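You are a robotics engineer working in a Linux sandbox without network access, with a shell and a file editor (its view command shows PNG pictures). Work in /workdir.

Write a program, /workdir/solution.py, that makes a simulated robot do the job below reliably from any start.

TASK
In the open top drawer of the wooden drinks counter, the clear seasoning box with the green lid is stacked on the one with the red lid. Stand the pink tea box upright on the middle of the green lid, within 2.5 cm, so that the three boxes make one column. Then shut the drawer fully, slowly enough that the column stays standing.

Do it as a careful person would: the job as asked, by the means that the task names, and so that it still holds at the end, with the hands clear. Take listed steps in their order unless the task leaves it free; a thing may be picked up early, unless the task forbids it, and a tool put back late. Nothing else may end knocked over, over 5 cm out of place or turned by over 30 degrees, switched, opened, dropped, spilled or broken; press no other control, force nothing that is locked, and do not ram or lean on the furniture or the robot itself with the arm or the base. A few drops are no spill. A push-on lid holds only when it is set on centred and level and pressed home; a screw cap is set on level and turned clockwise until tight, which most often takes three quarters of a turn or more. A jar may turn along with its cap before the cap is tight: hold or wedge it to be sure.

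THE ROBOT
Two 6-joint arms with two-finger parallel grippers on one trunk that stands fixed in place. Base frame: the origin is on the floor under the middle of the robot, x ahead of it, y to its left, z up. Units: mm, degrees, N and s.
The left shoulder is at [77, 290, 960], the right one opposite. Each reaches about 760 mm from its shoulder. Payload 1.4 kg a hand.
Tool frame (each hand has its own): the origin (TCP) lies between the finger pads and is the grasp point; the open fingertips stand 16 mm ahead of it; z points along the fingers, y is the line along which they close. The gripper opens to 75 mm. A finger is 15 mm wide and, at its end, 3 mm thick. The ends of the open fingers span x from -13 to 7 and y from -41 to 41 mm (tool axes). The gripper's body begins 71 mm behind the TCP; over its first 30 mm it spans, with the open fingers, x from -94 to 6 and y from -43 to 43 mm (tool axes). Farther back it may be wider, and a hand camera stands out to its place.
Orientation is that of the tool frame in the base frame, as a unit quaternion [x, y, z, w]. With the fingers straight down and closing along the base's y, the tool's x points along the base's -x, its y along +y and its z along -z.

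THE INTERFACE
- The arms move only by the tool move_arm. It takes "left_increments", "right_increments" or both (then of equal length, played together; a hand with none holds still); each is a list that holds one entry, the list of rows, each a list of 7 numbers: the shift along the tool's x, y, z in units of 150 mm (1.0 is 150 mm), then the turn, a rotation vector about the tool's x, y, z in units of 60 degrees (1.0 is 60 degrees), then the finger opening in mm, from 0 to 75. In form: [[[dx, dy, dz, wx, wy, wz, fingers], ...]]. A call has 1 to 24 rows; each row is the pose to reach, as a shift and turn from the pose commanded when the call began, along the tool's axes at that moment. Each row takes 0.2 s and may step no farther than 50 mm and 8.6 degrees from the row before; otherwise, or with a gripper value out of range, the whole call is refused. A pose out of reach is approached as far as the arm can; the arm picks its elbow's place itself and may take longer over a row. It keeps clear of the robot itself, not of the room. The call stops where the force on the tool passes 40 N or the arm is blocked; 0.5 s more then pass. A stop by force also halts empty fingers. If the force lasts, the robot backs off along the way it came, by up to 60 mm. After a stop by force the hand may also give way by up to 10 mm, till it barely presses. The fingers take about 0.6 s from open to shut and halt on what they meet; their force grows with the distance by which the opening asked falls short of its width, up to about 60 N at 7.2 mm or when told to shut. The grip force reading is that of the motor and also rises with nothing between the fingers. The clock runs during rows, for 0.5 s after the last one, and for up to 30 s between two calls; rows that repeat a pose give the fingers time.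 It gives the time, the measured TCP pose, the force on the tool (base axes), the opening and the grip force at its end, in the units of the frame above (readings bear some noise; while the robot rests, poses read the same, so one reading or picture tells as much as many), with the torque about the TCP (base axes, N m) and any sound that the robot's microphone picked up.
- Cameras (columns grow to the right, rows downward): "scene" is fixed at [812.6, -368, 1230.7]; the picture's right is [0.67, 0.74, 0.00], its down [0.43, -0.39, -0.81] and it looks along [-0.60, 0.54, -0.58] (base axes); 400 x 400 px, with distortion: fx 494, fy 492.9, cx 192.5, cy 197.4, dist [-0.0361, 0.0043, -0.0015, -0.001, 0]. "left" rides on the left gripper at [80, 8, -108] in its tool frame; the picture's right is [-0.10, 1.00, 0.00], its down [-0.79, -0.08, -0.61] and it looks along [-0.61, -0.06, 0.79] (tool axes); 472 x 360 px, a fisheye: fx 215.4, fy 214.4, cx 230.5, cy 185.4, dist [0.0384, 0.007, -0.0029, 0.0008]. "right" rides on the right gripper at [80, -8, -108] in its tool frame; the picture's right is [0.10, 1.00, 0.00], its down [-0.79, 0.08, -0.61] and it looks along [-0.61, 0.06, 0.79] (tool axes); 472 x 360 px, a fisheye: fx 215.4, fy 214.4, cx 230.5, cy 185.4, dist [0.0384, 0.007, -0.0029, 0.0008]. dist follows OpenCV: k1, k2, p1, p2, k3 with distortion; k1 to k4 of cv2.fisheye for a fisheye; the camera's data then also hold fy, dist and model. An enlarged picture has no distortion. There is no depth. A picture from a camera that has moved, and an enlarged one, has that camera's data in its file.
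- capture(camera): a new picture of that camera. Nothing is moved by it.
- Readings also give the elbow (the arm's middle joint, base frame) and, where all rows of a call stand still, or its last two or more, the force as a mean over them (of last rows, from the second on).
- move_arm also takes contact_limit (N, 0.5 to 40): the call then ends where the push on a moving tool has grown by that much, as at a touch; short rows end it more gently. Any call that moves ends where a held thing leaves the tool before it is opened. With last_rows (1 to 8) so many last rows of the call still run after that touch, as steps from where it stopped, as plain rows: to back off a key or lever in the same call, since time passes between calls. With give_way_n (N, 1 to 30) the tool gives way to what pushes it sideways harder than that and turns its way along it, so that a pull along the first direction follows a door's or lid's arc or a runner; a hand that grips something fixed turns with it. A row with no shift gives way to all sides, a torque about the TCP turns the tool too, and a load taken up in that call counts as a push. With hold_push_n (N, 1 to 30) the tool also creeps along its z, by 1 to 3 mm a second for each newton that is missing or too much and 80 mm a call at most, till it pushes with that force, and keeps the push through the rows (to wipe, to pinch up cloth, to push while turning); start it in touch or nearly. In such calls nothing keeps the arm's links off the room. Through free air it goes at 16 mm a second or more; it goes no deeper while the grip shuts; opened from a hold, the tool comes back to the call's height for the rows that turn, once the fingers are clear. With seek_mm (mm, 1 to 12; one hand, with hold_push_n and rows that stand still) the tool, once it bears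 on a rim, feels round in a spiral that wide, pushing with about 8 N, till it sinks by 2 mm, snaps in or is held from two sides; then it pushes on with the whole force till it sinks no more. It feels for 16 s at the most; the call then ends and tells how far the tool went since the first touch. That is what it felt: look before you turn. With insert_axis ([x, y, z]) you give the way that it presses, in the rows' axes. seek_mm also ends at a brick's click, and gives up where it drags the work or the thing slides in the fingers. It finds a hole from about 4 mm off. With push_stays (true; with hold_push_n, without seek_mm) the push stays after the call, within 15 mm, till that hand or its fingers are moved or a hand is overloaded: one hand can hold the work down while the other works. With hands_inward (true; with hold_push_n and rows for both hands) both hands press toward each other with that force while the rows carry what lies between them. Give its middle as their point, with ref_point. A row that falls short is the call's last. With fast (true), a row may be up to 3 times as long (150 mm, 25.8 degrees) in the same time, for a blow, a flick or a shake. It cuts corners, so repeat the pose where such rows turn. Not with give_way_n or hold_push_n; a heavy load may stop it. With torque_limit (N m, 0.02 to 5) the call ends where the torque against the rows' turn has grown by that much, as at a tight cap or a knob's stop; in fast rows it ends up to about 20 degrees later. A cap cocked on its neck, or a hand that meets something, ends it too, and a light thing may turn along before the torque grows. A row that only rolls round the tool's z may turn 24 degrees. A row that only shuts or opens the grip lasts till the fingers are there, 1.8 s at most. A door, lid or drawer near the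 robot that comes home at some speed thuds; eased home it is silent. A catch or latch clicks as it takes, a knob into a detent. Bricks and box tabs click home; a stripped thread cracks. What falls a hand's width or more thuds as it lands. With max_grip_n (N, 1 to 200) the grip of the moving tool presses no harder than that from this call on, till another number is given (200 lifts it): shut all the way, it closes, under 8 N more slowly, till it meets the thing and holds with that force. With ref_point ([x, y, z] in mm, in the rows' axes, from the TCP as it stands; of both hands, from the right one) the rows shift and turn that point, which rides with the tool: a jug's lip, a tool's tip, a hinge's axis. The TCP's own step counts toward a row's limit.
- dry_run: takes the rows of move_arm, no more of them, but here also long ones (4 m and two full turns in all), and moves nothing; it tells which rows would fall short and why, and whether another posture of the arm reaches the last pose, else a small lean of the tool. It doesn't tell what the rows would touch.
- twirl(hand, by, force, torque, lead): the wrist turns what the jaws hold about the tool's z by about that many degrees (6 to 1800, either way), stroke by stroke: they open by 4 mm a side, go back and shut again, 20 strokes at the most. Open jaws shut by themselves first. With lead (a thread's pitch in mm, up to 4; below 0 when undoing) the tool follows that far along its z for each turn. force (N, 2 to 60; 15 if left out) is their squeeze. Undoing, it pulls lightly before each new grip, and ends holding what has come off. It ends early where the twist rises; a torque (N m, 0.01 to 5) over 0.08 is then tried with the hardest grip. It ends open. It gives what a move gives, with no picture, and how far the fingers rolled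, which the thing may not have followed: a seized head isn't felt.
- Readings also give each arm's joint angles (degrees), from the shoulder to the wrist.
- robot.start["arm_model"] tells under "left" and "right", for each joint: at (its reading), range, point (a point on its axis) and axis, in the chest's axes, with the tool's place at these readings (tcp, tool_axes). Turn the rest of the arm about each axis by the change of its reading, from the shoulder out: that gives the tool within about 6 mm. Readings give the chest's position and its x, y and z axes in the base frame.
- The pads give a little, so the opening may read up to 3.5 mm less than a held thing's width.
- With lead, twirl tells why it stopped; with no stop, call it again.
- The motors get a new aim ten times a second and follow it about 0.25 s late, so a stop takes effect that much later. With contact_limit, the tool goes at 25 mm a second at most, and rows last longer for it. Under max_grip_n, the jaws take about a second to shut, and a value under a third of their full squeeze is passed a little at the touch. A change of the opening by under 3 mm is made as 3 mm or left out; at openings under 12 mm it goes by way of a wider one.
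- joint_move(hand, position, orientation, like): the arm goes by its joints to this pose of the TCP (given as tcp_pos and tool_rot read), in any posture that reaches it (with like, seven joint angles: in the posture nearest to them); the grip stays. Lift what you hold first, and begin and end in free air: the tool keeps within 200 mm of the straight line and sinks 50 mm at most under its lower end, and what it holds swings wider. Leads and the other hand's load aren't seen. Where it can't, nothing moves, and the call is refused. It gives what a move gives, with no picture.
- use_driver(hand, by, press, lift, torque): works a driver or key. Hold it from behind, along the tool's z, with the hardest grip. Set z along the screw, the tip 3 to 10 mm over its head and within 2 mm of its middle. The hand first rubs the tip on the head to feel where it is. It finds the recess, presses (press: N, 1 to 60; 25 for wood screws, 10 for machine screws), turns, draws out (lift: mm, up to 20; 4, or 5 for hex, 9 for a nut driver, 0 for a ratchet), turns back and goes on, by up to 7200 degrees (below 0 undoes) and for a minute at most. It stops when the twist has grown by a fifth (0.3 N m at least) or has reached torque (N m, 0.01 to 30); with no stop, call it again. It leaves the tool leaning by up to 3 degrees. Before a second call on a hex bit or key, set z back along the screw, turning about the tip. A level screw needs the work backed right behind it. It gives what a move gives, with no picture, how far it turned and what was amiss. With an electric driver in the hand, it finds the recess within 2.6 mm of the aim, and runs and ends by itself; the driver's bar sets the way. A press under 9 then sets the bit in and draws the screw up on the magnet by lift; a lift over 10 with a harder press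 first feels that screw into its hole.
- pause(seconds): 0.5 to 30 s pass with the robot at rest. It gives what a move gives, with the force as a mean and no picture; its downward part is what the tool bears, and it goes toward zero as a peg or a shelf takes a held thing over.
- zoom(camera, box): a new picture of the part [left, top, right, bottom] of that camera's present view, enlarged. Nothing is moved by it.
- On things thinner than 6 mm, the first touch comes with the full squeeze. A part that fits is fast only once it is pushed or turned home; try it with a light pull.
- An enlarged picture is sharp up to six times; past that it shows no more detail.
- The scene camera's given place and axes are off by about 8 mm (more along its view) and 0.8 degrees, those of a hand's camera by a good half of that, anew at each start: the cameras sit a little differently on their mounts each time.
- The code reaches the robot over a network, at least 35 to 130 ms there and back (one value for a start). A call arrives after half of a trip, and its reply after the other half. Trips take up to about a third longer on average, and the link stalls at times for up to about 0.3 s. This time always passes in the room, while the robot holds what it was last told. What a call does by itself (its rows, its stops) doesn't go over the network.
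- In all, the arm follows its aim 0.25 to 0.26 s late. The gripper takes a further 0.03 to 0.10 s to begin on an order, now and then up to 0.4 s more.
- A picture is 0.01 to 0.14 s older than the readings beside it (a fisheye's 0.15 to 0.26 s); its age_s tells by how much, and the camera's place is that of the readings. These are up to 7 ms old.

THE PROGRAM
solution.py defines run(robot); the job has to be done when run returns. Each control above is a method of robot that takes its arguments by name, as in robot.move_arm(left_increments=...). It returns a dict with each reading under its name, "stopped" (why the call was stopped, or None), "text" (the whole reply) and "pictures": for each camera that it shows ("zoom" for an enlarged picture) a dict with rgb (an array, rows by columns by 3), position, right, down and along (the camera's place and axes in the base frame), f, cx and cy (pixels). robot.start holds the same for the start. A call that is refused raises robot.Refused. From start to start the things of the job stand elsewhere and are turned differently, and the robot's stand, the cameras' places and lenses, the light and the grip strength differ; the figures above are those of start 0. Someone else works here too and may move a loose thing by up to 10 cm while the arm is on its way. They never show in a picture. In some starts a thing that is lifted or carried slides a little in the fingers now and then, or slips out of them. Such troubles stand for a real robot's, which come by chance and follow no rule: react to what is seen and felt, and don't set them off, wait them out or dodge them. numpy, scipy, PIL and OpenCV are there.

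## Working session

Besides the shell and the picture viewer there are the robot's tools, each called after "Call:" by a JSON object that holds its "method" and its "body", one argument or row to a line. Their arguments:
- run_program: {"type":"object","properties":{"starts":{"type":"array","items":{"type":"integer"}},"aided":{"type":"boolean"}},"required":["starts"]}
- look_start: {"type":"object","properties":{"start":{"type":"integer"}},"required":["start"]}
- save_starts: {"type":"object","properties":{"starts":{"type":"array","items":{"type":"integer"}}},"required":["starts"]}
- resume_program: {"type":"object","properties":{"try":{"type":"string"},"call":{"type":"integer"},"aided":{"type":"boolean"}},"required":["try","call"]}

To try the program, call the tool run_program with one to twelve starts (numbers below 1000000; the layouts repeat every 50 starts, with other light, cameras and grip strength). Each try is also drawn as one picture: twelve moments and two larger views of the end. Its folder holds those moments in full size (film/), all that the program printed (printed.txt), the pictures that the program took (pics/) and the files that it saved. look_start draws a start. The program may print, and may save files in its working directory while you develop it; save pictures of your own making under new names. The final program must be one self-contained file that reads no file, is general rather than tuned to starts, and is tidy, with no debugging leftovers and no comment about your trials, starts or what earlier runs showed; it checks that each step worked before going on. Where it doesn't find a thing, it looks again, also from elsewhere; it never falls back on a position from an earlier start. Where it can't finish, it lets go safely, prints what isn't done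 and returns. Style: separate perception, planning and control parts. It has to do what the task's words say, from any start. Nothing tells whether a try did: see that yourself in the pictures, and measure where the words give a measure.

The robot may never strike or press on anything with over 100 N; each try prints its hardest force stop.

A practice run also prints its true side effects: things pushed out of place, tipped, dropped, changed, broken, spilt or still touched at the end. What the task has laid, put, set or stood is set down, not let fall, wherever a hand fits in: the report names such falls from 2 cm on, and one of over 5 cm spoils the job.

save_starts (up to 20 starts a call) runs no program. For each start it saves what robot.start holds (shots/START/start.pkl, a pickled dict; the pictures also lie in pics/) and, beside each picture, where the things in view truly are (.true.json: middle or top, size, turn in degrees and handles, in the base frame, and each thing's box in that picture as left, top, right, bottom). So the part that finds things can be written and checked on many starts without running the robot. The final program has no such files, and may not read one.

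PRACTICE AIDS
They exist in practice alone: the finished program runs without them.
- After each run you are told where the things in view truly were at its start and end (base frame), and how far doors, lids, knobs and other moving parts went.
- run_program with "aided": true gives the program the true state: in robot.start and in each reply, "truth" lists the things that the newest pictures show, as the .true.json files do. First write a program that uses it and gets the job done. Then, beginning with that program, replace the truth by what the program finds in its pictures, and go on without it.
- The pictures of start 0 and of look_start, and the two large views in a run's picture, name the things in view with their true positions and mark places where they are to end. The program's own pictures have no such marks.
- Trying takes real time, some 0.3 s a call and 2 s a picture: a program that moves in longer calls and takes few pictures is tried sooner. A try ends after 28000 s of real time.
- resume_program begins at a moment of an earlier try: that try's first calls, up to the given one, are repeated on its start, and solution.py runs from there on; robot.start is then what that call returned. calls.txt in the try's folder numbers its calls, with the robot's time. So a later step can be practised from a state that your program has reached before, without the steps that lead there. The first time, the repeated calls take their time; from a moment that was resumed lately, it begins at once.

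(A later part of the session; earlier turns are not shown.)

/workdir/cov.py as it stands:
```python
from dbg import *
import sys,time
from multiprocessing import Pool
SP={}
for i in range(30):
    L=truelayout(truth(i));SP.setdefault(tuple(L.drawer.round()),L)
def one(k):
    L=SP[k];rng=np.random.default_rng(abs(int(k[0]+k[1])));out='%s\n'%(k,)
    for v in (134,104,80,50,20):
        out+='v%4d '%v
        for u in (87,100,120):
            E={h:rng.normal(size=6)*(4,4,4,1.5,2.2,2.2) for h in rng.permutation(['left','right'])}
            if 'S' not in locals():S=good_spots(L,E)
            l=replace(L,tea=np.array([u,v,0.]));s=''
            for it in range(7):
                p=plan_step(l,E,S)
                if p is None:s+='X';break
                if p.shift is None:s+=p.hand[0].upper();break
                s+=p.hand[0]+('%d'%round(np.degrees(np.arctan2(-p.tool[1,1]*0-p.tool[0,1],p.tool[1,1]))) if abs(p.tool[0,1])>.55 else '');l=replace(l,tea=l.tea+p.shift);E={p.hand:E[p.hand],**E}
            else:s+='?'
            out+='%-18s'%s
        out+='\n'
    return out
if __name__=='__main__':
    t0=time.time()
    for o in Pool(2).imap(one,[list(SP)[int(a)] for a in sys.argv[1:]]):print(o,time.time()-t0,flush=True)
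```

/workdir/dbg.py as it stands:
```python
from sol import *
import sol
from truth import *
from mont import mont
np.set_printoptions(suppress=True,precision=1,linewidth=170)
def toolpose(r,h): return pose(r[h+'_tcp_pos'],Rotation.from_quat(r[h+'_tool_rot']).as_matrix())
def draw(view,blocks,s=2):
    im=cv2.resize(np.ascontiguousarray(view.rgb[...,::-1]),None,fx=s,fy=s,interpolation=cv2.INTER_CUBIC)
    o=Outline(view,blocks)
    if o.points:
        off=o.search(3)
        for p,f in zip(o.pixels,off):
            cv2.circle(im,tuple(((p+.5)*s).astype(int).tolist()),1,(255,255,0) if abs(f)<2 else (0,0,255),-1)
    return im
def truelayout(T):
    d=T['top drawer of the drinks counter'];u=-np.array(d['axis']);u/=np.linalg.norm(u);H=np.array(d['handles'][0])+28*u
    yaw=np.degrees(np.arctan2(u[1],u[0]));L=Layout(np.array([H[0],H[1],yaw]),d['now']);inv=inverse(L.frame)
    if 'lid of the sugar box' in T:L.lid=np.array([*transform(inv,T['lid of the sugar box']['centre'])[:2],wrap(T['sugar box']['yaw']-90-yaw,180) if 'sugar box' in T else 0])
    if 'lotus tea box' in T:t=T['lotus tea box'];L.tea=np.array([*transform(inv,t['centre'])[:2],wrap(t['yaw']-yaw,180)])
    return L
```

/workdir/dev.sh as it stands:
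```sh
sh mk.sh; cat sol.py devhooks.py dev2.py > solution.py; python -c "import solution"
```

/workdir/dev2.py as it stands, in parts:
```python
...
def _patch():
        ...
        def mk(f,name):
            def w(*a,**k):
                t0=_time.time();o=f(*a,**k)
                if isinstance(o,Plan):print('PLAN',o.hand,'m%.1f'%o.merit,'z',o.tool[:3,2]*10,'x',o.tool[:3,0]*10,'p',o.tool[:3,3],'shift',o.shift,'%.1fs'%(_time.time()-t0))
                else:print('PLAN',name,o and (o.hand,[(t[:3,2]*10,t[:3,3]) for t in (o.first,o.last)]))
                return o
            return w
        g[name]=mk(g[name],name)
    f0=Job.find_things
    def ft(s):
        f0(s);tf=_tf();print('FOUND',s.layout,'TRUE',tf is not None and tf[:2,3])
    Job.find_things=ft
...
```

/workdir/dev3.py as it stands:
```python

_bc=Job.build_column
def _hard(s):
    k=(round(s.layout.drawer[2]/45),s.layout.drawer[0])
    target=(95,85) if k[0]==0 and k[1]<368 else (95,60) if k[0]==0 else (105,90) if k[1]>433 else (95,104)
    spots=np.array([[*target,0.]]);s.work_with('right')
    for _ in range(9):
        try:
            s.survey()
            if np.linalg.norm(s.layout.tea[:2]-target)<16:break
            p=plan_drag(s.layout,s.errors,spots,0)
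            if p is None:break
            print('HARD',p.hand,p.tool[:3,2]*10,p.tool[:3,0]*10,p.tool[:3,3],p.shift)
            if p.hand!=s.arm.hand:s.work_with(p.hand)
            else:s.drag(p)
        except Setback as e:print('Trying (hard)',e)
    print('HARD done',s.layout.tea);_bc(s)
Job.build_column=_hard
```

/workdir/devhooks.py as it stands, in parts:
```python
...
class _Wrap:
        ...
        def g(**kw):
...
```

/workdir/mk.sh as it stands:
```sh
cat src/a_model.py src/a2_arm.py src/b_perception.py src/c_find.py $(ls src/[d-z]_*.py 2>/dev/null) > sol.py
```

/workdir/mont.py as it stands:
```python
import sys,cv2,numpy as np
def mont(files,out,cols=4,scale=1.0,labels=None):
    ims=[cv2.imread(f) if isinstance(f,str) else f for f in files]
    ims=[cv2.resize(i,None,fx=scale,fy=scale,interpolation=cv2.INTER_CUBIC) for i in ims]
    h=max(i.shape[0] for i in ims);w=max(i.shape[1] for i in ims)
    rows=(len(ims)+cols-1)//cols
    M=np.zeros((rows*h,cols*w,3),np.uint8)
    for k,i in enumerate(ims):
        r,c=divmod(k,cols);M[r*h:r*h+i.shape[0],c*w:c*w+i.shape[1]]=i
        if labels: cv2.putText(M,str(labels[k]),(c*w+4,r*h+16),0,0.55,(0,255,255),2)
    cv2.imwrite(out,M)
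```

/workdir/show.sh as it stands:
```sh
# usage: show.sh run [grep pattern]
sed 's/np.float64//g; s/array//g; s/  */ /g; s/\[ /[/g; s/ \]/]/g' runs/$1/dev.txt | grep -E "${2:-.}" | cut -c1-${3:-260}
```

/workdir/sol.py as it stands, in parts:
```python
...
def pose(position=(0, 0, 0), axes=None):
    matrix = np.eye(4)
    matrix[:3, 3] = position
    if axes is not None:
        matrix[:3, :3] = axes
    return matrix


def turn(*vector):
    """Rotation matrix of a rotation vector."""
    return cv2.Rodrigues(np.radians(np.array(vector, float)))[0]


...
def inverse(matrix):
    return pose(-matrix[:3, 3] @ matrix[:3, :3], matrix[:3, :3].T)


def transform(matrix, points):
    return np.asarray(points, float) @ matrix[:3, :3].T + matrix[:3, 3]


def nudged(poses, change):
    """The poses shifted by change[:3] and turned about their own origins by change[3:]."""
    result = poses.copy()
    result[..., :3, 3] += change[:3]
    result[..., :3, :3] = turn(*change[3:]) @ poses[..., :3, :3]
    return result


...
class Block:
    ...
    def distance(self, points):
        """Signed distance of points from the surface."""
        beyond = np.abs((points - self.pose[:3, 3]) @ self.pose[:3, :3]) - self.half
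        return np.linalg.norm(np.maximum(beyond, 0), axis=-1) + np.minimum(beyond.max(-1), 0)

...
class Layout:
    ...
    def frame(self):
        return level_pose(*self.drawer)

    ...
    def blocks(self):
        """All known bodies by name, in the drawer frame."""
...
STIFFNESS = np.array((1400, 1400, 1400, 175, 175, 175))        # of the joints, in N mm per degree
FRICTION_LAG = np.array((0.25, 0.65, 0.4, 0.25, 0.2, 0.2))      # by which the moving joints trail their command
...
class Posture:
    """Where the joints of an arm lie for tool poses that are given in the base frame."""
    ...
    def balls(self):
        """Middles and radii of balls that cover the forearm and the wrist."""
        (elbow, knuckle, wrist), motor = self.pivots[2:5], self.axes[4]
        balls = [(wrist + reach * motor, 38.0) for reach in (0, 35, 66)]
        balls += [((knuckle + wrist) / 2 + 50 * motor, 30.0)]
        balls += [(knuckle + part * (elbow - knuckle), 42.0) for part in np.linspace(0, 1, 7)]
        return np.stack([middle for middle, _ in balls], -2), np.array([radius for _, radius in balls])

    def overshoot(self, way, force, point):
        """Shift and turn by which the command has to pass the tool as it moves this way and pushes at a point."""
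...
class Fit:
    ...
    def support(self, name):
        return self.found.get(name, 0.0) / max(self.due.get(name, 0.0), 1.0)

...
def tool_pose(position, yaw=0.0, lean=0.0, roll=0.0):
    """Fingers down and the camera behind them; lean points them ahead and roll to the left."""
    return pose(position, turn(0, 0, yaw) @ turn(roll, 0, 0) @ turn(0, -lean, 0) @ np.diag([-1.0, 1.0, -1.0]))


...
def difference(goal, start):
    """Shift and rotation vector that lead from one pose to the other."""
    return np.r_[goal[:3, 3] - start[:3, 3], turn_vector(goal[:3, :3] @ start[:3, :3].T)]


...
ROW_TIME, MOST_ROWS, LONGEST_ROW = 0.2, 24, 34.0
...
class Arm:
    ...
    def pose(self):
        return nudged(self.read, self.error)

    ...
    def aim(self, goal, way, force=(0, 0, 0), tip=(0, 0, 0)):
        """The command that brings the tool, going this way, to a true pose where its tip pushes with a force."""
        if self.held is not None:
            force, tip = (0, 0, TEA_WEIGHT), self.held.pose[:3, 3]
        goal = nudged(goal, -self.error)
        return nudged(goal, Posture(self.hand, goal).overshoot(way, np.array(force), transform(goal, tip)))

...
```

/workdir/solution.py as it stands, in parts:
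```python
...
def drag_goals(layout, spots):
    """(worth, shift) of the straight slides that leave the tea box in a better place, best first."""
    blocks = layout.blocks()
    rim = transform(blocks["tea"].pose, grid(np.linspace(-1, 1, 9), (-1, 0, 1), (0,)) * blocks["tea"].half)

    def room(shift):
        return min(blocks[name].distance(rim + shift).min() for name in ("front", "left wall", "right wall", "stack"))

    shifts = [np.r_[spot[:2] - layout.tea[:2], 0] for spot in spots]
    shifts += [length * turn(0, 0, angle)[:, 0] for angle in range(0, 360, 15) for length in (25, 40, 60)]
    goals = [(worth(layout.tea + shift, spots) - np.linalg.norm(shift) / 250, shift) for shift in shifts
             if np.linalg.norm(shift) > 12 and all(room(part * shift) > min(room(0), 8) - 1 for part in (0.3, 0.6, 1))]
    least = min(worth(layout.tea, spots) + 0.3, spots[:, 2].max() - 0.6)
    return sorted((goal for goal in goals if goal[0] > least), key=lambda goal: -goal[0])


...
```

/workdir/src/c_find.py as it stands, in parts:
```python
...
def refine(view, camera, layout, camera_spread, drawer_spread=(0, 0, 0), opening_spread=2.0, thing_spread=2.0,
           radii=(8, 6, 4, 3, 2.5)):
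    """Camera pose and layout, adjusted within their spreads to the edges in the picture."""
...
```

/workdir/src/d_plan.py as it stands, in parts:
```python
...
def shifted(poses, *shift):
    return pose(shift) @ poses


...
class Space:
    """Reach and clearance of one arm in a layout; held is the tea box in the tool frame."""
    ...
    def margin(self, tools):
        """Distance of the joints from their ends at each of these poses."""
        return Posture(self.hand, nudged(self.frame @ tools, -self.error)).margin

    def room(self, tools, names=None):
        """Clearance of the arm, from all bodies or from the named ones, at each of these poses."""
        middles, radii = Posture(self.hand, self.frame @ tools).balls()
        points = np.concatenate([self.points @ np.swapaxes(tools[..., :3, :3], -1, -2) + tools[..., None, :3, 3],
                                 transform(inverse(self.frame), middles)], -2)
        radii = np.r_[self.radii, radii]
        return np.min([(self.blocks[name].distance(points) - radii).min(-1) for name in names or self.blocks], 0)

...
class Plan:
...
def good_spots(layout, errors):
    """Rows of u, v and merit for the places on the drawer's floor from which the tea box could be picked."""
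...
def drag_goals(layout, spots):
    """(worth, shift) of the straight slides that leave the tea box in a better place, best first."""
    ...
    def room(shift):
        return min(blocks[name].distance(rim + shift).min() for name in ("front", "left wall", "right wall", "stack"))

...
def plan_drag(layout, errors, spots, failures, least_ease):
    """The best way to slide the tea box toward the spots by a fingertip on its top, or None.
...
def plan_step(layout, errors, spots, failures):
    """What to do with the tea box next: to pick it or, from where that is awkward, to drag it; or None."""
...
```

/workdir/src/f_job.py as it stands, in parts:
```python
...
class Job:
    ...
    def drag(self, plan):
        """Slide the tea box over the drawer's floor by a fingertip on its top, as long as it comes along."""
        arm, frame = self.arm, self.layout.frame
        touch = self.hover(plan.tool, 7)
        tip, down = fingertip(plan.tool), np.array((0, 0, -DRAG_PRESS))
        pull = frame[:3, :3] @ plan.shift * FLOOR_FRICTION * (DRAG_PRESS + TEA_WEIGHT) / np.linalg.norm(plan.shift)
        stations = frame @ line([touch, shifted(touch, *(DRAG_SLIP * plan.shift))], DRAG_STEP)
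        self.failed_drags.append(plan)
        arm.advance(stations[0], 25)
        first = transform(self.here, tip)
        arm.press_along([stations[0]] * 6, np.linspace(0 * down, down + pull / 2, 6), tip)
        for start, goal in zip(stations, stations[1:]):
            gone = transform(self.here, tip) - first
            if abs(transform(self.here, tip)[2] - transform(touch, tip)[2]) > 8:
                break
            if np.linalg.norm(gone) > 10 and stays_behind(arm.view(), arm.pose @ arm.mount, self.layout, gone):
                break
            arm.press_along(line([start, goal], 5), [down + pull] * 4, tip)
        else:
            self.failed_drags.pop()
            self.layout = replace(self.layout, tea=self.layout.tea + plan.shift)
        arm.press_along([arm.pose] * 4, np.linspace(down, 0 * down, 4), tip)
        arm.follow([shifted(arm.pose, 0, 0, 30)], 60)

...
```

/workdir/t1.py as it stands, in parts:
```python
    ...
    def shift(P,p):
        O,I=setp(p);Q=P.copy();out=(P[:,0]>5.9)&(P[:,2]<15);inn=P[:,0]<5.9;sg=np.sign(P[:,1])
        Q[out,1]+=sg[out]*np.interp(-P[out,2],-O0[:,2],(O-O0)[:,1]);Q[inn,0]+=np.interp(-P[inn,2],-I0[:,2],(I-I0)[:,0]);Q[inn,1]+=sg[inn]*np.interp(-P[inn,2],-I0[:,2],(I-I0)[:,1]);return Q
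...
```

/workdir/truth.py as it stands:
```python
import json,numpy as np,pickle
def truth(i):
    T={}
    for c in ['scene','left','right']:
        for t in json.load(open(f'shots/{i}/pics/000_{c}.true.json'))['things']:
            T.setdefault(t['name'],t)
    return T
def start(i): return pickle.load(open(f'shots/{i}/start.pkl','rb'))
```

```bash
cd /workdir; python - <<'E'
import glob
def sub(f,a,b):
    s=open(f).read();assert s.count(a)==1,(f,a,s.count(a));open(f,'w').write(s.replace(a,b))
J,=glob.glob('src/f_job*');K,=glob.glob('src/e_control*')
sub(J,"[down + pull] * 4, tip)","itertools.repeat(down + pull), tip)")
sub('cov.py','plan_step(l,E,S)','plan_step(l,E,S,[])')
sub('dev3.py','plan_drag(s.layout,s.errors,spots,0)','plan_drag(s.layout,s.errors,spots,s.failed_drags,0)')
sub('devhooks.py','''    f0=Job.find_things''','''    sb=g['stays_behind']
    def stays_behind(view,camera,layout,shift):
        o=sb(view,camera,layout,shift);f=[refine(view, camera, replace(layout, tea=layout.tea + (*(part * shift[:2]), 0)), (2, 1), thing_spread=1)[2].support('tea') for part in (0,1)]
        print('FOLLOW gone',shift,'%.2f %.2f'%tuple(f),o);return o
    g['stays_behind']=stays_behind
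    f0=Job.find_things''')
E
sh mk.sh; nproc; python - <<'E'
from dbg import *
SP={}
for i in range(30):
    L=truelayout(truth(i));SP.setdefault(tuple(L.drawer.round()),[]).append(i)
for k,(a,b) in enumerate(SP.items()):print(k,[int(x) for x in a],b)
E
timeout 560 python cov.py 0 1 2 3
```

```text
2
0 [381, -107, 45] [0, 2, 3, 5, 9, 14, 16, 19, 21, 23, 24, 29]
1 [381, -37, 45] [1, 4, 6, 13, 20]
2 [345, -1, 45] [7, 8, 15]
3 [451, -107, 45] [10, 11, 18]
4 [345, -72, 45] [12, 22]
5 [393, -45, 0] [17]
6 [343, 5, 0] [25]
7 [416, -72, 45] [26, 27, 28]
(np.float64(381.0), np.float64(-107.0), np.float64(45.0))
v 134 llllR             llR               llR               
v 104 lllR              llrR              lR                
v  80 llR               llR               lR                
v  50 lllR              llR               lR                
v  20 lllR              lllR              llR               
 195.27248311042786
(np.float64(381.0), np.float64(-37.0), np.float64(45.0))
v 134 lllR              lllL              lllR              
v 104 lllR              lllR              llR               
v  80 lL                llR               lR                
v  50 llR               llR               lR                
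v  20 lllR              llR               lllL              
 197.7085564136505
(np.float64(345.0), np.float64(-1.0), np.float64(45.0))
v 134 llL               lL                lL                
v 104 l45llL            llL               lL                
v  80 lL                lL                L                 
v  50 lL                llL               L                 
v  20 llL               llL               lL                
 330.70516633987427
(np.float64(451.0), np.float64(-107.0), np.float64(45.0))
v 134 rl45l45rr90R      rllrllR           rrX               
v 104 X                 rX                rR                
v  80 llllR             l-60R             l-60R             
v  50 lllR              lllR              llR               
v  20 llllR             lllR              llllR             
 427.6921262741089Traceback (most recent call last):
  File "<stdin>", line 8, in <module>
  File "<stdin>", line 3, in sub
AssertionError: ('devhooks.py', '    f0=Job.find_things', 0)
```

```bash
cd /workdir; python - <<'E'
def sub(f,a,b):
    s=open(f).read();assert s.count(a)==1,(f,a,s.count(a));open(f,'w').write(s.replace(a,b))
sub('dev2.py','''    f0=Job.find_things''','''    sb=g['stays_behind']
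    def stays_behind(view,camera,layout,shift):
        o=sb(view,camera,layout,shift);f=[refine(view, camera, replace(layout, tea=layout.tea + (*(part * shift[:2]), 0)), (2, 1), thing_spread=1)[2].support('tea') for part in (0,1)]
        print('FOLLOW gone',shift,'%.2f %.2f'%tuple(f),o);return o
    g['stays_behind']=stays_behind
    f0=Job.find_things''')
E
cat > dev4.py <<'E'

# force the pose that is known to slide, until one drag has failed
_tot=touches_on_top
_FORCE=[True]
def touches_on_top(box):
    t,p,c=_tot(box)
    if _FORCE[0]: c=c-0.9*(np.linalg.norm(t[:,2,:3]-(-.57,.455,-.68),axis=1)<.05)
    return t,p,c
E
sh dev.sh; cat dev3.py dev4.py >> solution.py; python -c "import solution"; grep -n "repeat" src/f_job*
```

```text
207:            arm.press_along(line([start, goal], 5), itertools.repeat(down + pull), tip)
```

Call:
{"method": "run_program", "body": {
  "starts": [17,11,21],
  "aided": true
}}

```text
start 17: the program ran to its end; ended at 228 s after 119 calls; force stops 0; side effects: none; picture: runs/019_start17/film.png
truly, at the start (base frame, mm): lotus tea box middle [595.0, 81.0, 611.0], turned -180.0 degrees; lid of the sugar box middle [524.0, -120.0, 714.0], turned to -0.0 degrees (shut 0.0, open 110.0); top drawer of the drinks counter middle [582.0, -45.0, 647.0], slid to 300.0 (shut 0.0, open 391.0); sugar box middle [520.0, -120.0, 678.0], turned 90.0 degrees; lid of the salt box middle [524.0, -120.0, 642.0], turned to -0.0 degrees (shut 0.0, open 110.0); salt box middle [520.0, -120.0, 606.0], turned 90.0 degrees; takeaway cup middle [770.0, -250.0, 890.0], turned 90.0 degrees
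truly, at the end (base frame, mm): lotus tea box middle [515.0, 29.0, 611.0], turned 166.0 degrees; lid of the sugar box middle [522.0, -126.0, 714.0], turned to -0.0 degrees (shut 0.0, open 110.0); top drawer of the drinks counter middle [582.0, -45.0, 647.0], slid to 300.0 (shut 0.0, open 391.0)
truly, parts that move: lid of the sugar box turns from 0 (shut) to 110 (open) degrees: -0 at the start, -0 to -0 on the way, -0 at the end; top drawer of the drinks counter slides from 0 (shut) to 391 (open) mm: 300 at the start, 300 to 300.1 on the way, 300 at the end; lid of the salt box turns from 0 (shut) to 110 (open) degrees: -0 at the start, -0 to -0 on the way, -0 at the end; second door of the drinks counter turns from 0 (shut) to 110 (open) degrees: 0 at the start, 0 to 0 on the way, 0 at the end
Trying (hard) the tea box has been moved
Trying again: a pose was out of reach.
Not done: no hand can get at the tea box.

start 11: the program ran to its end; ended at 324 s after 179 calls; force stops 0; side effects: none; picture: runs/019_start11/film.png
truly, at the start (base frame, mm): lotus tea box middle [498.0, 96.0, 611.0], turned -135.0 degrees; lid of the sugar box middle [597.0, -68.0, 714.0], turned to -0.0 degrees (shut 0.0, open 110.0); top drawer of the drinks counter middle [585.0, 26.0, 647.0], slid to 300.0 (shut 0.0, open 391.0); bowl of soybeans middle [530.0, 361.0, 868.0], turned 135.0 degrees; juice jug middle [397.0, 454.0, 898.0], turned -135.0 degrees; dessert bowl middle [701.0, 277.0, 866.0], turned 135.0 degrees; sugar box middle [594.0, -71.0, 678.0], turned 135.0 degrees; lid of the salt box middle [597.0, -68.0, 642.0], turned to -0.0 degrees (shut 0.0, open 110.0); dessert spoon middle [643.0, 163.0, 575.0], turned 135.0 degrees; salt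 box middle [594.0, -71.0, 606.0], turned 135.0 degrees; dessert bowl middle [797.0, 182.0, 866.0], turned 135.0 degrees; dessert spoon middle [676.0, 201.0, 575.0], turned 135.0 degrees
truly, at the end (base frame, mm): lotus tea box middle [811.0, 146.0, 755.0], turned -135.0 degrees; lid of the sugar box middle [811.0, 146.0, 714.0], turned to -0.0 degrees (shut 0.0, open 110.0); top drawer of the drinks counter middle [797.0, 238.0, 647.0], slid to -0.0 (shut 0.0, open 391.0); juice jug middle [397.0, 454.0, 898.0], turned -135.0 degrees; bowl of soybeans middle [530.0, 361.0, 868.0], turned 135.0 degrees
truly, parts that move: lid of the sugar box turns from 0 (shut) to 110 (open) degrees: -0 at the start, -0 to -0 on the way, -0 at the end; top drawer of the drinks counter slides from 0 (shut) to 391 (open) mm: 300 at the start, -0 to 300.2 on the way, -0 at the end; lid of the salt box turns from 0 (shut) to 110 (open) degrees: -0 at the start, -0 to -0 on the way, -0 at the end; motor switch of the cane press turns from -12 (shut) to 12 (open) degrees: -12 at the start, -12 to -12 on the way, -12 at the end; front roller of the cane press turns from 0 (shut) to 360 (open) degrees: -0 at the start, -0 to -0 on the way, -0 at the end; second door of the drinks counter turns from 0 (shut) to 110 (open) degrees: 0 at the start, 0 to 0 on the way, 0 at the end; second drawer of the drinks counter slides from 0 (shut) to 391 (open) mm: 0 at the start, 0 to 0 on the way, 0 at the end
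Trying again: stopped in row 9 (right hand): the held thing left the tool; the commanded pose is now the measu
Trying again: the tea box has been moved.

start 21: the program ran to its end; ended at 351 s after 196 calls; force stops 0; side effects: none; picture: runs/019_start21/film.png
truly, at the start (base frame, mm): lotus tea box middle [421.0, -13.0, 611.0], turned -135.0 degrees; lid of the sugar box middle [526.0, -68.0, 714.0], turned to -0.0 degrees (shut 0.0, open 110.0); top drawer of the drinks counter middle [514.0, 26.0, 647.0], slid to 300.0 (shut 0.0, open 391.0); bowl of soybeans middle [460.0, 361.0, 868.0], turned 135.0 degrees; juice jug middle [326.0, 454.0, 898.0], turned -135.0 degrees; sugar box middle [523.0, -71.0, 678.0], turned 135.0 degrees; lid of the salt box middle [526.0, -68.0, 642.0], turned to -0.0 degrees (shut 0.0, open 110.0)
truly, at the end (base frame, mm): lotus tea box middle [739.0, 142.0, 755.0], turned -134.0 degrees; lid of the sugar box middle [739.0, 145.0, 714.0], turned to -0.0 degrees (shut 0.0, open 110.0); top drawer of the drinks counter middle [726.0, 238.0, 647.0], slid to -0.0 (shut 0.0, open 391.0); juice jug middle [326.0, 454.0, 898.0], turned -135.0 degrees; bowl of soybeans middle [460.0, 361.0, 868.0], turned 135.0 degrees
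truly, parts that move: lid of the sugar box turns from 0 (shut) to 110 (open) degrees: -0 at the start, -0 to -0 on the way, -0 at the end; top drawer of the drinks counter slides from 0 (shut) to 391 (open) mm: 300 at the start, -0 to 300.1 on the way, -0 at the end; lid of the salt box turns from 0 (shut) to 110 (open) degrees: -0 at the start, -0 to -0 on the way, -0 at the end; motor switch of the cane press turns from -12 (shut) to 12 (open) degrees: -12 at the start, -12 to -12 on the way, -12 at the end; front roller of the cane press turns from 0 (shut) to 360 (open) degrees: -0 at the start, -0 to -0 on the way, -0 at the end; second door of the drinks counter turns from 0 (shut) to 110 (open) degrees: 0 at the start, 0 to 0 on the way, 0 at the end
```

```bash
cd /workdir; sh show.sh 019_start17 "HARD|PLAN|Trying|FOLLOW|Not done|d1[0-9] err" 170; python d1.py 019 | sed 's/  */ /g; s/\[ /[/g; s/ \]/]/g; s/\. / /g; s/\.\]/]/g'; for r in 11 21; do sh show.sh 019_start$r FOLLOW | awk '{printf "%s/%s%s ", $(NF-2),$(NF-1),($NF=="True"?"!":"")}'; echo; done
```

```text
HARD right [6.4 3.5 -6.8] [-7.7 2.9 -5.7] [8.1 -19.5 35.4] [-12.5 -21.7 0.]
LOOK #7 ok d10 err [-4.7 1.7 3.4 1.8 -0.6 -0.] at [184.9 85.6 751.8] lid [132.9 -75.3 -0.1] op299 tea [203. 127.8 -0.4] 574.0 TRUE (([202.6, 126. , 611.]), 0, 0) wo1.00/1
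Trying (hard) the tea box has been moved
LOOK #11 ok d13 err [0. 1.7 0.2 1.8 -0.8 -0.4] at [100. 4.5 877.5] lid [132.6 -75.5 -0.1] op299 tea [150.4 118.5 -0.7] 574.0 TRUE (([150.6, 117. , 611.]), 0, 0) pa1.00/43
HARD right [5.3 5. -6.8] [-8.2 0.8 -5.7] [44.9 -19.4 35.4] [-12.5 -21.7 0.]
LOOK #13 ok d10 err [-5. 1.5 3.5 1.7 -0.7 -0.1] at [174.4 68.7 750.4] lid [132.6 -75.4 -0.2] op299 tea [150.4 118.1 -0.7] 574.0 TRUE (([150.6, 117. , 611.]), 0, 0) wo1.00
FOLLOW gone [4.6 -14.1 -5.7] 0.86 0.90 False
FOLLOW gone [-1.3 -21.9 -5.8] 0.81 0.36 True
LOOK #31 ok d16 err [-0. 1.3 -0.2 1.7 -0.7 -0.4] at [101.1 6.2 873.2] lid [132.5 -75.5 -0.2] op299 tea [150.1 118.3 -0.7] 574.0 TRUE (([150.6, 117. , 611.]), 0, 0) pa1.00
HARD right [5.5 4.2 -7.2] [-8. 0.1 -6.] [44.8 -19.3 40.4] [-6.5 -24.1 0.]
LOOK #33 ok d12 err [-1.6 0.9 3.5 1.3 -0.5 -0.3] at [194.6 94.7 701.3] lid [132.5 -75.5 -0.2] op299 tea [150.1 118.3 -0.7] 574.0 TRUE (([150.6, 117. , 611.]), 0, 0) wo1.0
FOLLOW gone [2. -18.9 -3.5] 0.53 0.76 False
LOOK #48 ok d16 err [0.3 1.6 0. 1.7 -0.8 -0.4] at [101.2 -9. 876.3] lid [132.4 -75.6 -0.] op299 tea [150.4 103.1 -7.3] 574.0 TRUE (([149.6, 102. , 611.]), -7, 0) pa1.00/4
HARD right [4.3 5.5 -7.2] [-7.7 -1.9 -6.] [55.2 -16.4 40.4] [-24.1 -6.5 0.]
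LOOK #50 ok d12 err [-4.6 -1.2 3.6 2.5 -0.2 -0.1] at [190. 69.1 705.9] lid [132.5 -75.4 0.] op299 tea [150.3 102.3 -7.9] 574.0 TRUE (([149.6, 102. , 611.]), -7, 0) wo0.00
FOLLOW gone [-13.3 -1.4 -3.5] 0.99 0.97 False
LOOK #66 ok d16 err [0.3 1.5 -0.4 1.7 -0.8 -0.4] at [98.4 5.8 871.] lid [132.8 -75.4 0.] op299 tea [133.9 98.7 -6.7] 574.0 TRUE (([133.6, 98. , 611.]), -6, 0) pa1.00/457 
HARD right [4.3 5.5 -7.2] [-7.7 -1.9 -6.] [68.2 -16.4 40.4] [-25. 0. 0.]
LOOK #68 ok d11 err [-7.6 -3.3 3.2 2.7 0. -0.3] at [188.8 66. 700.3] lid [132.8 -75.2 0.] op299 tea [134. 98. -7.1] 574.0 TRUE (([133.6, 98. , 611.]), -6, 0) li0.72/75 te
FOLLOW gone [-18.2 3. -5.4] 0.93 0.89 False
LOOK #83 ok d16 err [0.5 1.4 0. 1.8 -0.7 -0.4] at [98.7 6. 876.9] lid [132.7 -75.4 -0.1] op299 tea [112.8 102.6 -5.1] 574.0 TRUE (([113.6, 101. , 611.]), -5, 0) pa1.00/44
HARD right [3.5 5.6 -7.5] [-6.3 -4.5 -6.3] [50.8 -10.3 46.8] [-12.5 -21.7 0.]
LOOK #85 ok d11 err [-4.8 -1. 3.5 1.9 -0.4 -0.3] at [157.8 80.8 706.] lid [132.7 -75.4 -0.1] op299 tea [113. 102.7 -5.] 574.0 TRUE (([113.6, 101. , 611.]), -5, 0) wo1.00/
FOLLOW gone [-4.5 -17.2 -3.3] 0.91 0.96 False
LOOK #100 ok d15 err [0.2 1.2 -0.3 1.7 -0.7 -0.3] at [100.2 5.7 878.9] lid [132.5 -75.6 -0.1] op299 tea [105.9 87.2 -8.4] 574.0 TRUE (([106.6, 87. , 611.]), -8, 0) pa1.00
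HARD done [105.9 87.2 -8.4]
PLAN plan_step None
PLAN right m-5.0 z [2.7 3.5 -9.] x [-8.3 -3.9 -4.] p [46. -13.3 47.5] shift [17.7 -17.7 0.] 7.1s
FOLLOW gone [14.3 -19. -5.3] 0.61 0.81 False
Trying again: a pose was out of reach.
LOOK #118 ok d13 err [1. 1.8 -1.6 1.6 -0.9 -0.6] at [93.4 -15.9 831.9] lid [130.3 -80.9 -1.1] op298 tea [120.7 74. -14.9] 574.0 TRUE (([122.6, 74. , 611.]), -14, 0) pa0.9
PLAN plan_step None
Not done: no hand can get at the tea box.
019_11 r up [-6 3.4 -7.2] y [0 9.4] at [178 110] s [-18 -18] got [-15 -15] 0.84 
019_11 r up [-6.3 1.9 -7.5] y [-2.6 9.4] at [144 86] s [-22 -12] got [0 0] 0.00 
019_11 r up [-6 3.4 -7.2] y [-2.4 9.1] at [144 86] s [19 -3] got [20 -4] 1.07 
019_11 l up [-2.6 -3.4 -9] y [0 9.4] at [137 44] s [28 4] got [37 -1] 1.30 
019_17 r up [-5.7 4.6 -6.8] y [-0 8.9] at [151 117] s [-12 -22] got [0 0] 0.00 rd) the tea box has been moved
019_17 r up [-5.7 4.5 -6.8] y [-2.3 8.6] at [151 117] s [-12 -22] got [0 0] 0.00 
019_17 r up [-6 3.4 -7.2] y [-2.4 9.1] at [151 117] s [-6 -24] got [-1 -15] 0.59 
019_17 r up [-6 3.4 -7.2] y [-4.7 8.1] at [150 102] s [-24 -6] got [-16 -4] 0.66 
019_17 r up [-6 3.4 -7.2] y [-4.7 8.1] at [134 98] s [-25 0] got [-20 3] 0.80 
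019_17 r up [-6.3 2 -7.5] y [-6.9 6.9] at [114 101] s [-12 -22] got [-7 -14] 0.62 
019_17 r up [-4 1.9 -9] y [-4.9 8.6] at [107 87] s [18 -18] got [16 -13] 0.82 in: a pose was out of reach.
019_21 l up [2.7 -1.9 -9.4] y [2.5 9.4] at [102 59] s [6 24] got [0 0] 0.00 
019_21 r up [-1.4 1.9 -9.7] y [-8.5 4.9] at [102 59] s [0 25] got [1 19] 0.76 
019_21 l up [5 3.4 -8] y [-4.7 8.1] at [103 78] s [-6 24] got [-9 23] 1.00 
019_21 l up [2.7 1.9 -9.4] y [-2.5 9.4] at [94 101] s [18 -18] got [19 -22] 1.16 
019_21 l up [0 1.8 -9.8] y [-7 7] at [140 78] s [25 0] got [0 0] 0.00 
019_21 l up [-1.4 1.9 -9.7] y [-6.9 6.9] at [166 84] s [26 5] got [0 0] 0.00 
0.67/0.83 0.37/0.78 0.87/0.89 0.10/0.89 0.73/0.92 0.31/0.87 0.07/0.54 
0.50/0.83 0.50/0.88 0.92/0.90 0.53/0.92 0.72/0.91 0.12/0.49 0.32/0.75 0.33/0.78 0.98/0.91 0.43/0.92 0.90/0.90 0.42/0.92 
```

```bash
cd /workdir; sh show.sh 019_start17 "." 330 > /tmp/a.txt; n=$(grep -n "PLAN right m-5" /tmp/a.txt | head -1 | cut -d: -f1); sed -n "$((n-3)),\$p" /tmp/a.txt | sed 's/TRUE.*), [-0-9]*, 0)//' | cut -c1-300
```

```text
PLAN plan_step None
 #101 t188.7 right rows 3 d [3.1 -1. -13.2] at [485.9, -42.1, 880.1] F [6.4, 3.9, 0.8] gap 74.9 0.1 
LOOK #102 ok d3 err [0.8 1.3 -0.2 1.7 -0.7 -0.4] at [94.7 4. 879.8] lid [132.7 -75.5 0.] op299 tea [105.5 87.1 -8.4] 574.0  pa1.00/487 le0.97/324 ri0.82/338 wo0.62/293 li1.00/223 te1.00/196 
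PLAN right m-5.0 z [2.7 3.5 -9.] x [-8.3 -3.9 -4.] p [46. -13.3 47.5] shift [17.7 -17.7 0.] 7.1s
 #103 t199.9 right rows 10 d [-1.4 43.8 139.6] at [523.8, 1.3, 757.4] F [-6.3, -4.5, 1.4] gap 74.9 0.2 
LOOK #104 ok d8 err [-3.5 1.7 2.1 1.7 -0.7 0.1] at [128.9 46.9 758.9] lid [132.7 -75.5 -0.] op299 tea [105.3 87. -8.1] 574.0  pa1.00/55 le1.00/272 ri0.43/26 wo1.00/82 li0.88/282 te0.86/363 
 #105 t201.9 right rows 5 d [-7. 3.8 42.6] at [541.2, 14.5, 719.7] F [-5.2, -2.6, 1.4] gap 74.9 0.0 
LOOK #106 ok d5 err [-4.8 1.5 2.3 1.7 -0.7 -0.] at [145.5 59.4 721.4] lid [132.7 -75.4 -0.2] op299 tea [105.1 86.9 -7.9] 574.0  wo1.00/48 li0.96/204 te1.00/398 
 #107 t203.6 right rows 4 d [10.6 2.5 29.6] at [542.3, 20.8, 690.6] F [-5.3, -2.8, 2.3] gap 74.9 0.0 
LOOK #108 ok d4 err [-5.5 -0.4 2.5 2.4 -0.7 -0.2] at [145.9 63.6 692.8] lid [132.8 -75.6 -0.2] op299 tea [104.9 87.7 -7.8] 574.0  wo0.60/6 li0.97/153 te0.95/464 
 #109 t205.2 right rows 4 d [4.1 -1. 18.9] at [544.3, 23.7, 672.3] F [-5.2, -3.3, 3.3] gap 74.9 0.1 
LOOK #110 ok d4 err [-5.3 -3.3 2.9 3. -0.7 -0.3] at [148.2 63.9 675.] lid [132.8 -75.5 -0.2] op299 tea [104.8 87.5 -8.1] 574.0  li0.87/110 te0.94/512 
 #111 t206.5 right rows 3 d [2. 2.1 9.3] at [544.5, 27.9, 663.6] F [-3.8, -3.4, 2.9] gap 74.9 0.1 
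 #112 t207.7 right rows 3 d [2.9 -1.3 6.8] at [546.8, 29.8, 660.4] F [1.3, 0.3, 2.3] gap 74.9 0.0 
 #113 t209.6 right rows 6 d [23.7 -25.8 12.5] at [547.2, 23.0, 656.1] F [-6.4, -2.3, 8.3] gap 74.9 0.0 
 #114 t211.0 right rows 3 d [-10.9 -21.5 2.1] at [560.5, 10.9, 655.9] F [-0.6, 2.4, 3.6] gap 74.9 0.3 
FOLLOW gone [14.3 -19. -5.3] 0.61 0.81 False
 #116 t212.5 right rows 3 d [-3.8 -8.1 1.] at [573.9, 17.1, 676.7] F [0.7, 0.7, 10.4] gap 74.9 0.1 ['right hand out of reach, approached as far as the arm can: row 3 (row 3: the arm is stretched; short by 5.0 mm and 0.0 degrees)']
Trying again: a pose was out of reach.
 #117 t216.9 right rows 15 d [-0.6 -2.6 -231.3] at [485.0, -62.0, 833.6] F [-0.3, 0.2, -1.7] gap 74.9 0.1 
LOOK #118 ok d13 err [1. 1.8 -1.6 1.6 -0.9 -0.6] at [93.4 -15.9 831.9] lid [130.3 -80.9 -1.1] op298 tea [120.7 74. -14.9] 574.0  pa0.98/759 le1.00/287 ri0.93/326 wo0.93/161 li1.00/245 te0.96/259 
PLAN plan_step None
Not done: no hand can get at the tea box.
 #119 t228.3 right rows 14 d [232. -273.2 -159.7] at [230.5, -309.7, 1003.2] F [-1.3, 0.6, -2.4] gap 74.9 0.0 
```

```bash
cd /workdir; cat > d2.py <<'E'
from dbg import *
import sys
L=truelayout(truth(int(sys.argv[1])));L=replace(L,tea=np.array([float(a) for a in sys.argv[2:5]]))
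E={'right':np.zeros(6),'left':np.zeros(6)}
S=good_spots(L,E);print(S.round(1).tolist())
box=L.blocks()['tea'];T,P,C=touches_on_top(box);st=box.pose@T
print('goals',[(round(v,1),s[:2].round()) for v,s in drag_goals(L,S)][:8])
for h in E:
    sp=Space(L,h,E[h],ignore=('tea',))
    m=np.minimum(sp.margin(st),sp.margin(shifted(st,0,0,30)));r=np.minimum(sp.room(st),sp.room(shifted(st,0,0,30)))
    e=np.minimum((m-4)/5,(r-7)/8)
    for i in np.argsort(-e)[:5]:
        po=Posture(h,L.frame@st[i]);mid,rad=po.balls();mid=transform(inverse(L.frame),mid)
        print(h,'e%.1f m%.0f r%.0f'%(e[i],m[i],r[i]),'z',T[i,:3,2]*10,'x',T[i,:3,0]*10,'pt',P[i],min(sp.blocks,key=lambda k:sp.room(st[i][None],[k])[0]),'armroom',np.round([min(b.distance(q[None])[0] for b in sp.blocks.values())-rr for q,rr in zip(mid,rad)])[:7])
E
python d2.py 17 106 87 -8; python d2.py 17 122 74 -14
```

```text
[[150.0, 48.0, -1.7], [165.0, 48.0, -1.4], [180.0, 48.0, -1.2], [195.0, 48.0, -0.6], [210.0, 48.0, -0.2], [225.0, 48.0, -0.1], [150.0, 65.0, -2.5], [165.0, 65.0, -2.7], [195.0, 65.0, -1.5], [210.0, 65.0, -0.6], [225.0, 65.0, -0.2], [150.0, 84.0, -2.9], [195.0, 84.0, -2.0], [210.0, 84.0, -1.0], [225.0, 84.0, -0.4]]
goals [(np.float64(-0.6), array([119., -39.])), (np.float64(-0.6), array([104., -39.])), (np.float64(-0.7), array([119., -22.])), (np.float64(-0.8), array([119.,  -3.])), (np.float64(-1.0), array([ 89., -39.])), (np.float64(-1.0), array([104., -22.])), (np.float64(-1.3), array([104.,  -3.])), (np.float64(-1.3), array([ 89., -22.]))]
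right e0.9 m29 r14 z [ 3.5  5.6 -7.5] x [-6.3 -4.5 -6.3] pt [26.  21.5 37.5] stack armroom [ 64.  93.  84. 109.  56.  67.  89.]
right e0.9 m14 r14 z [ 3.8  4.1 -8.3] x [-7.8 -3.4 -5.2] pt [52.  21.5 37.5] lid armroom [81. 78. 57. 99. 85. 83. 91.]
right e0.4 m28 r10 z [ 4.8  4.5 -7.5] x [-7.2 -2.8 -6.3] pt [52.  21.5 37.5] front armroom [ 64.  93.  85. 108.  54.  65.  87.]
right e0.3 m9 r9 z [ 1.6  4.1 -9. ] x [-7.  -5.9 -4. ] pt [13.   0.  37.5] lid armroom [ 84.  73.  49.  88. 103.  95.  98.]
right e0.2 m9 r9 z [ 2.   4.7 -8.6] x [-8.6 -3.4 -3.8] pt [26.  21.5 37.5] front armroom [68. 68. 43. 82. 93. 84. 86.]
left e-0.4 m17 r4 z [ 3.  -1.5 -9.4] x [-4.4  8.6 -2.7] pt [ 52.  -21.5  37.5] lid armroom [ 44.  72.  98. 104.  77.  87. 105.]
left e-0.4 m22 r4 z [ 3.  -1.5 -9.4] x [-4.4  8.6 -2.7] pt [ 39.  -21.5  37.5] front armroom [ 32.  61.  86.  94.  72.  87. 109.]
left e-0.7 m7 r1 z [ 3.3  0.2 -9.4] x [-8.1  5.3 -2.7] pt [52.  21.5 37.5] lid armroom [ 70.  99.  75. 109.  94.  91.  97.]
left e-0.7 m40 r1 z [ 4.9 -2.6 -8.3] x [-5.3  6.7 -5.2] pt [ 52.  -21.5  37.5] front armroom [ 21.  52.  79.  81.  51.  77. 107.]
left e-0.8 m18 r1 z [ 3.2 -0.7 -9.4] x [-6.4  7.2 -2.7] pt [39.   0.  37.5] front armroom [ 43.  72.  98. 104.  77.  88. 106.]
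[[150.0, 48.0, -1.7], [165.0, 48.0, -1.4], [180.0, 48.0, -1.2], [195.0, 48.0, -0.6], [210.0, 48.0, -0.2], [225.0, 48.0, -0.1], [150.0, 65.0, -2.5], [165.0, 65.0, -2.7], [195.0, 65.0, -1.5], [210.0, 65.0, -0.6], [225.0, 65.0, -0.2], [150.0, 84.0, -2.9], [195.0, 84.0, -2.0], [210.0, 84.0, -1.0], [225.0, 84.0, -0.4]]
goals [(np.float64(-0.5), array([103., -26.])), (np.float64(-0.6), array([ 88., -26.])), (np.float64(-0.6), array([103.,  -9.])), (np.float64(-0.8), array([103.,  10.])), (np.float64(-0.9), array([ 73., -26.])), (np.float64(-0.9), array([88., -9.])), (np.float64(-1.2), array([88., 10.])), (np.float64(-1.3), array([73., -9.]))]
right e0.2 m8 r9 z [ 2.7  3.5 -9. ] x [-8.3 -3.9 -4. ] pt [26.  21.5 37.5] lid armroom [ 84.  68.  45.  86. 103.  95.  96.]
right e0.2 m10 r9 z [ 5.6 -3.5 -7.5] x [-4.5  6.3 -6.3] pt [ 52.  -21.5  37.5] front armroom [19. 46. 32. 73. 64. 71. 87.]
right e0.1 m7 r8 z [ 3.5 -2.7 -9. ] x [-3.9  8.3 -4. ] pt [ 52.  -21.5  37.5] left wall armroom [ 46.  73.  62. 101.  90.  89.  97.]
right e-0.0 m6 r7 z [ 3.5  2.7 -9. ] x [-9.  -1.6 -4. ] pt [52.  21.5 37.5] lid armroom [ 83.  63.  40.  81. 107.  96.  95.]
right e-0.1 m20 r6 z [ 4.7  2.9 -8.3] x [-8.5 -1.2 -5.2] pt [52.  21.5 37.5] front armroom [ 78.  90.  69. 110.  77.  81.  96.]
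left e0.1 m38 r8 z [ 4.9 -2.6 -8.3] x [-5.3  6.7 -5.2] pt [ 39.  -21.5  37.5] stack armroom [ 22.  52.  79.  82.  51.  77. 106.]
left e-0.0 m45 r7 z [ 5.6 -3.5 -7.5] x [-4.5  6.3 -6.3] pt [ 52.  -21.5  37.5] left wall armroom [19. 49. 76. 74. 35. 65. 98.]
left e-0.1 m11 r6 z [ 4.1 -1.7 -9. ] x [-9.1 -0.8 -4. ] pt [ 52.  -21.5  37.5] left wall armroom [ 35.  55.  31.  73.  83.  96. 103.]
left e-0.1 m22 r6 z [ 4.4 -0.5 -9. ] x [-7.5  5.2 -4. ] pt [39.  21.5 37.5] front armroom [ 50.  80.  98. 108.  73.  85. 105.]
left e-0.2 m16 r5 z [ 4.4 -0.5 -9. ] x [-7.5  5.2 -4. ] pt [52.  21.5 37.5] lid armroom [ 62.  92.  85. 118.  80.  85. 100.]
```

```bash
cd /workdir; python - <<'E'
import glob
def sub(f,a,b):
    s=open(f).read();assert s.count(a)==1,(f,a,s.count(a));open(f,'w').write(s.replace(a,b))
A,=glob.glob('src/a2*');K,=glob.glob('src/e_control*')
s=open(A).read();a=s.index('    def overshoot');b=s.index('def hand_balls')
s=s[:a]+'''    def overshoot(self, way, force, point):
        """The motion by which the command has to pass the tool as it moves this way and pushes at a point."""
        pivots, axes = np.array(self.pivots), np.array(self.axes)
        per_joint = np.c_[np.radians(np.cross(axes, self.tcp - pivots)), axes].T
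        torques = (np.cross(point - pivots, force) * axes).sum(1)
        turning = np.linalg.lstsq(per_joint, way, rcond=None)[0] / max(np.linalg.norm(way), 1e-6)
        motion = np.eye(4)
        for pivot, axis, angle in zip(pivots, axes, torques / STIFFNESS + FRICTION_LAG * np.tanh(30 * turning)):
            motion = motion @ pose(pivot, turn(*(angle * axis))) @ pose(-pivot)
        return motion


'''+s[b:]
open(A,'w').write(s)
sub(K,"return nudged(goal, Posture(self.hand, goal).overshoot(way, np.array(force), transform(goal, tip)))","return Posture(self.hand, goal).overshoot(way, np.array(force), transform(goal, tip)) @ goal")
sub(K,"part, before = aims[first:first + MOST_ROWS], self.read","part, before, lag = aims[first:first + MOST_ROWS], self.read, self.lag")
sub(K,"self.command = self.aim(self.pose, difference(self.read, before))","self.command = nudged(self.read, -lag)")
E
cp sol.py sol_old.py; sh mk.sh; python - <<'E'
import sol,sol_old,numpy as np
np.set_printoptions(suppress=True,precision=1)
g=sol.tool_pose((560,11,656),30,24,11);way=np.r_[10,-10,0,0,0,0.];f=np.array((2.3,-2.3,-5.5));pt=g[:3,3]
a=sol.Posture('right',g).overshoot(way,f,pt)@g;b=sol.nudged(g,sol_old.Posture('right',g).overshoot(way,f,pt))
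print(sol.difference(a,g),sol.difference(b,g),[sol.Posture('right',x).margin for x in (g,a,b)])
E
(timeout 1500 python cov.py 4 5 6 7 > cov_out.txt 2>&1 &) ; sleep 500; cat cov_out.txt
```

```text
[ -4.8 -33.8 -31.8  -5.3   1.6  -1.9] [ -3.1 -33.4 -32.8  -5.3   1.5  -2. ] [np.float64(0.24444721760897892), np.float64(0.3085136746668127), np.float64(-0.3821406856097269)]
(np.float64(345.0), np.float64(-72.0), np.float64(45.0))
v 134 llR               llR               llR               
v 104 llR               llR               llR               
v  80 llR               llR               lR                
v  50 lllR              llR               lR                
v  20 lllR              lllR              llR               
 200.99173879623413
(np.float64(393.0), np.float64(-45.0), np.float64(-0.0))
v 134 rrrrrrL           r45rrrR           rrrrrL            
v 104 r45rrrR           rrrL              rrrL              
v  80 r60rrrL           r45rrrR           rR                
v  50 X                 llll75L           lll75L            
v  20 l-45lll75L        lllll75L          llR               
 212.08430790901184
(np.float64(343.0), np.float64(5.0), np.float64(-0.0))
v 134 r45rrL            r45rL             lllL              
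v 104 l60rrrL           l45rrL            rrL               
v  80 rr45rrL           l60rrL            rrL               
v  50 l60llL            l60rL             llL               
v  20 l-45llL           lllL              llL               
 427.15026688575745
(np.float64(416.0), np.float64(-72.0), np.float64(45.0))
v 134 lllR              lllR              lllR              
v 104 l45lR             llR               llR               
v  80 lllR              llR               lR                
v  50 lllR              llR               lR                
v  20 llllR             lllR              llllR             
 427.1503369808197
```

```bash
cd /workdir; sed -i 's/for length in (25, 40, 60)\]/for length in (15, 25, 40, 60)]/' src/d_plan*; grep -n "for length in" src/d_plan*; sh dev.sh; tail -3 solution.py; pgrep -fa cov.py
```

```text
227:    shifts += [length * turn(0, 0, angle)[:, 0] for angle in range(0, 360, 15) for length in (15, 25, 40, 60)]
    finally:
        _pk.dump(_LOG,open('log.pkl','wb'));sys.stdout.close();sys.stdout=out
        print(''.join(l[:110]+'\n' for l in open('dev.txt').read().split('\n') if l.startswith(('Not done','Trying')))[-500:])
```

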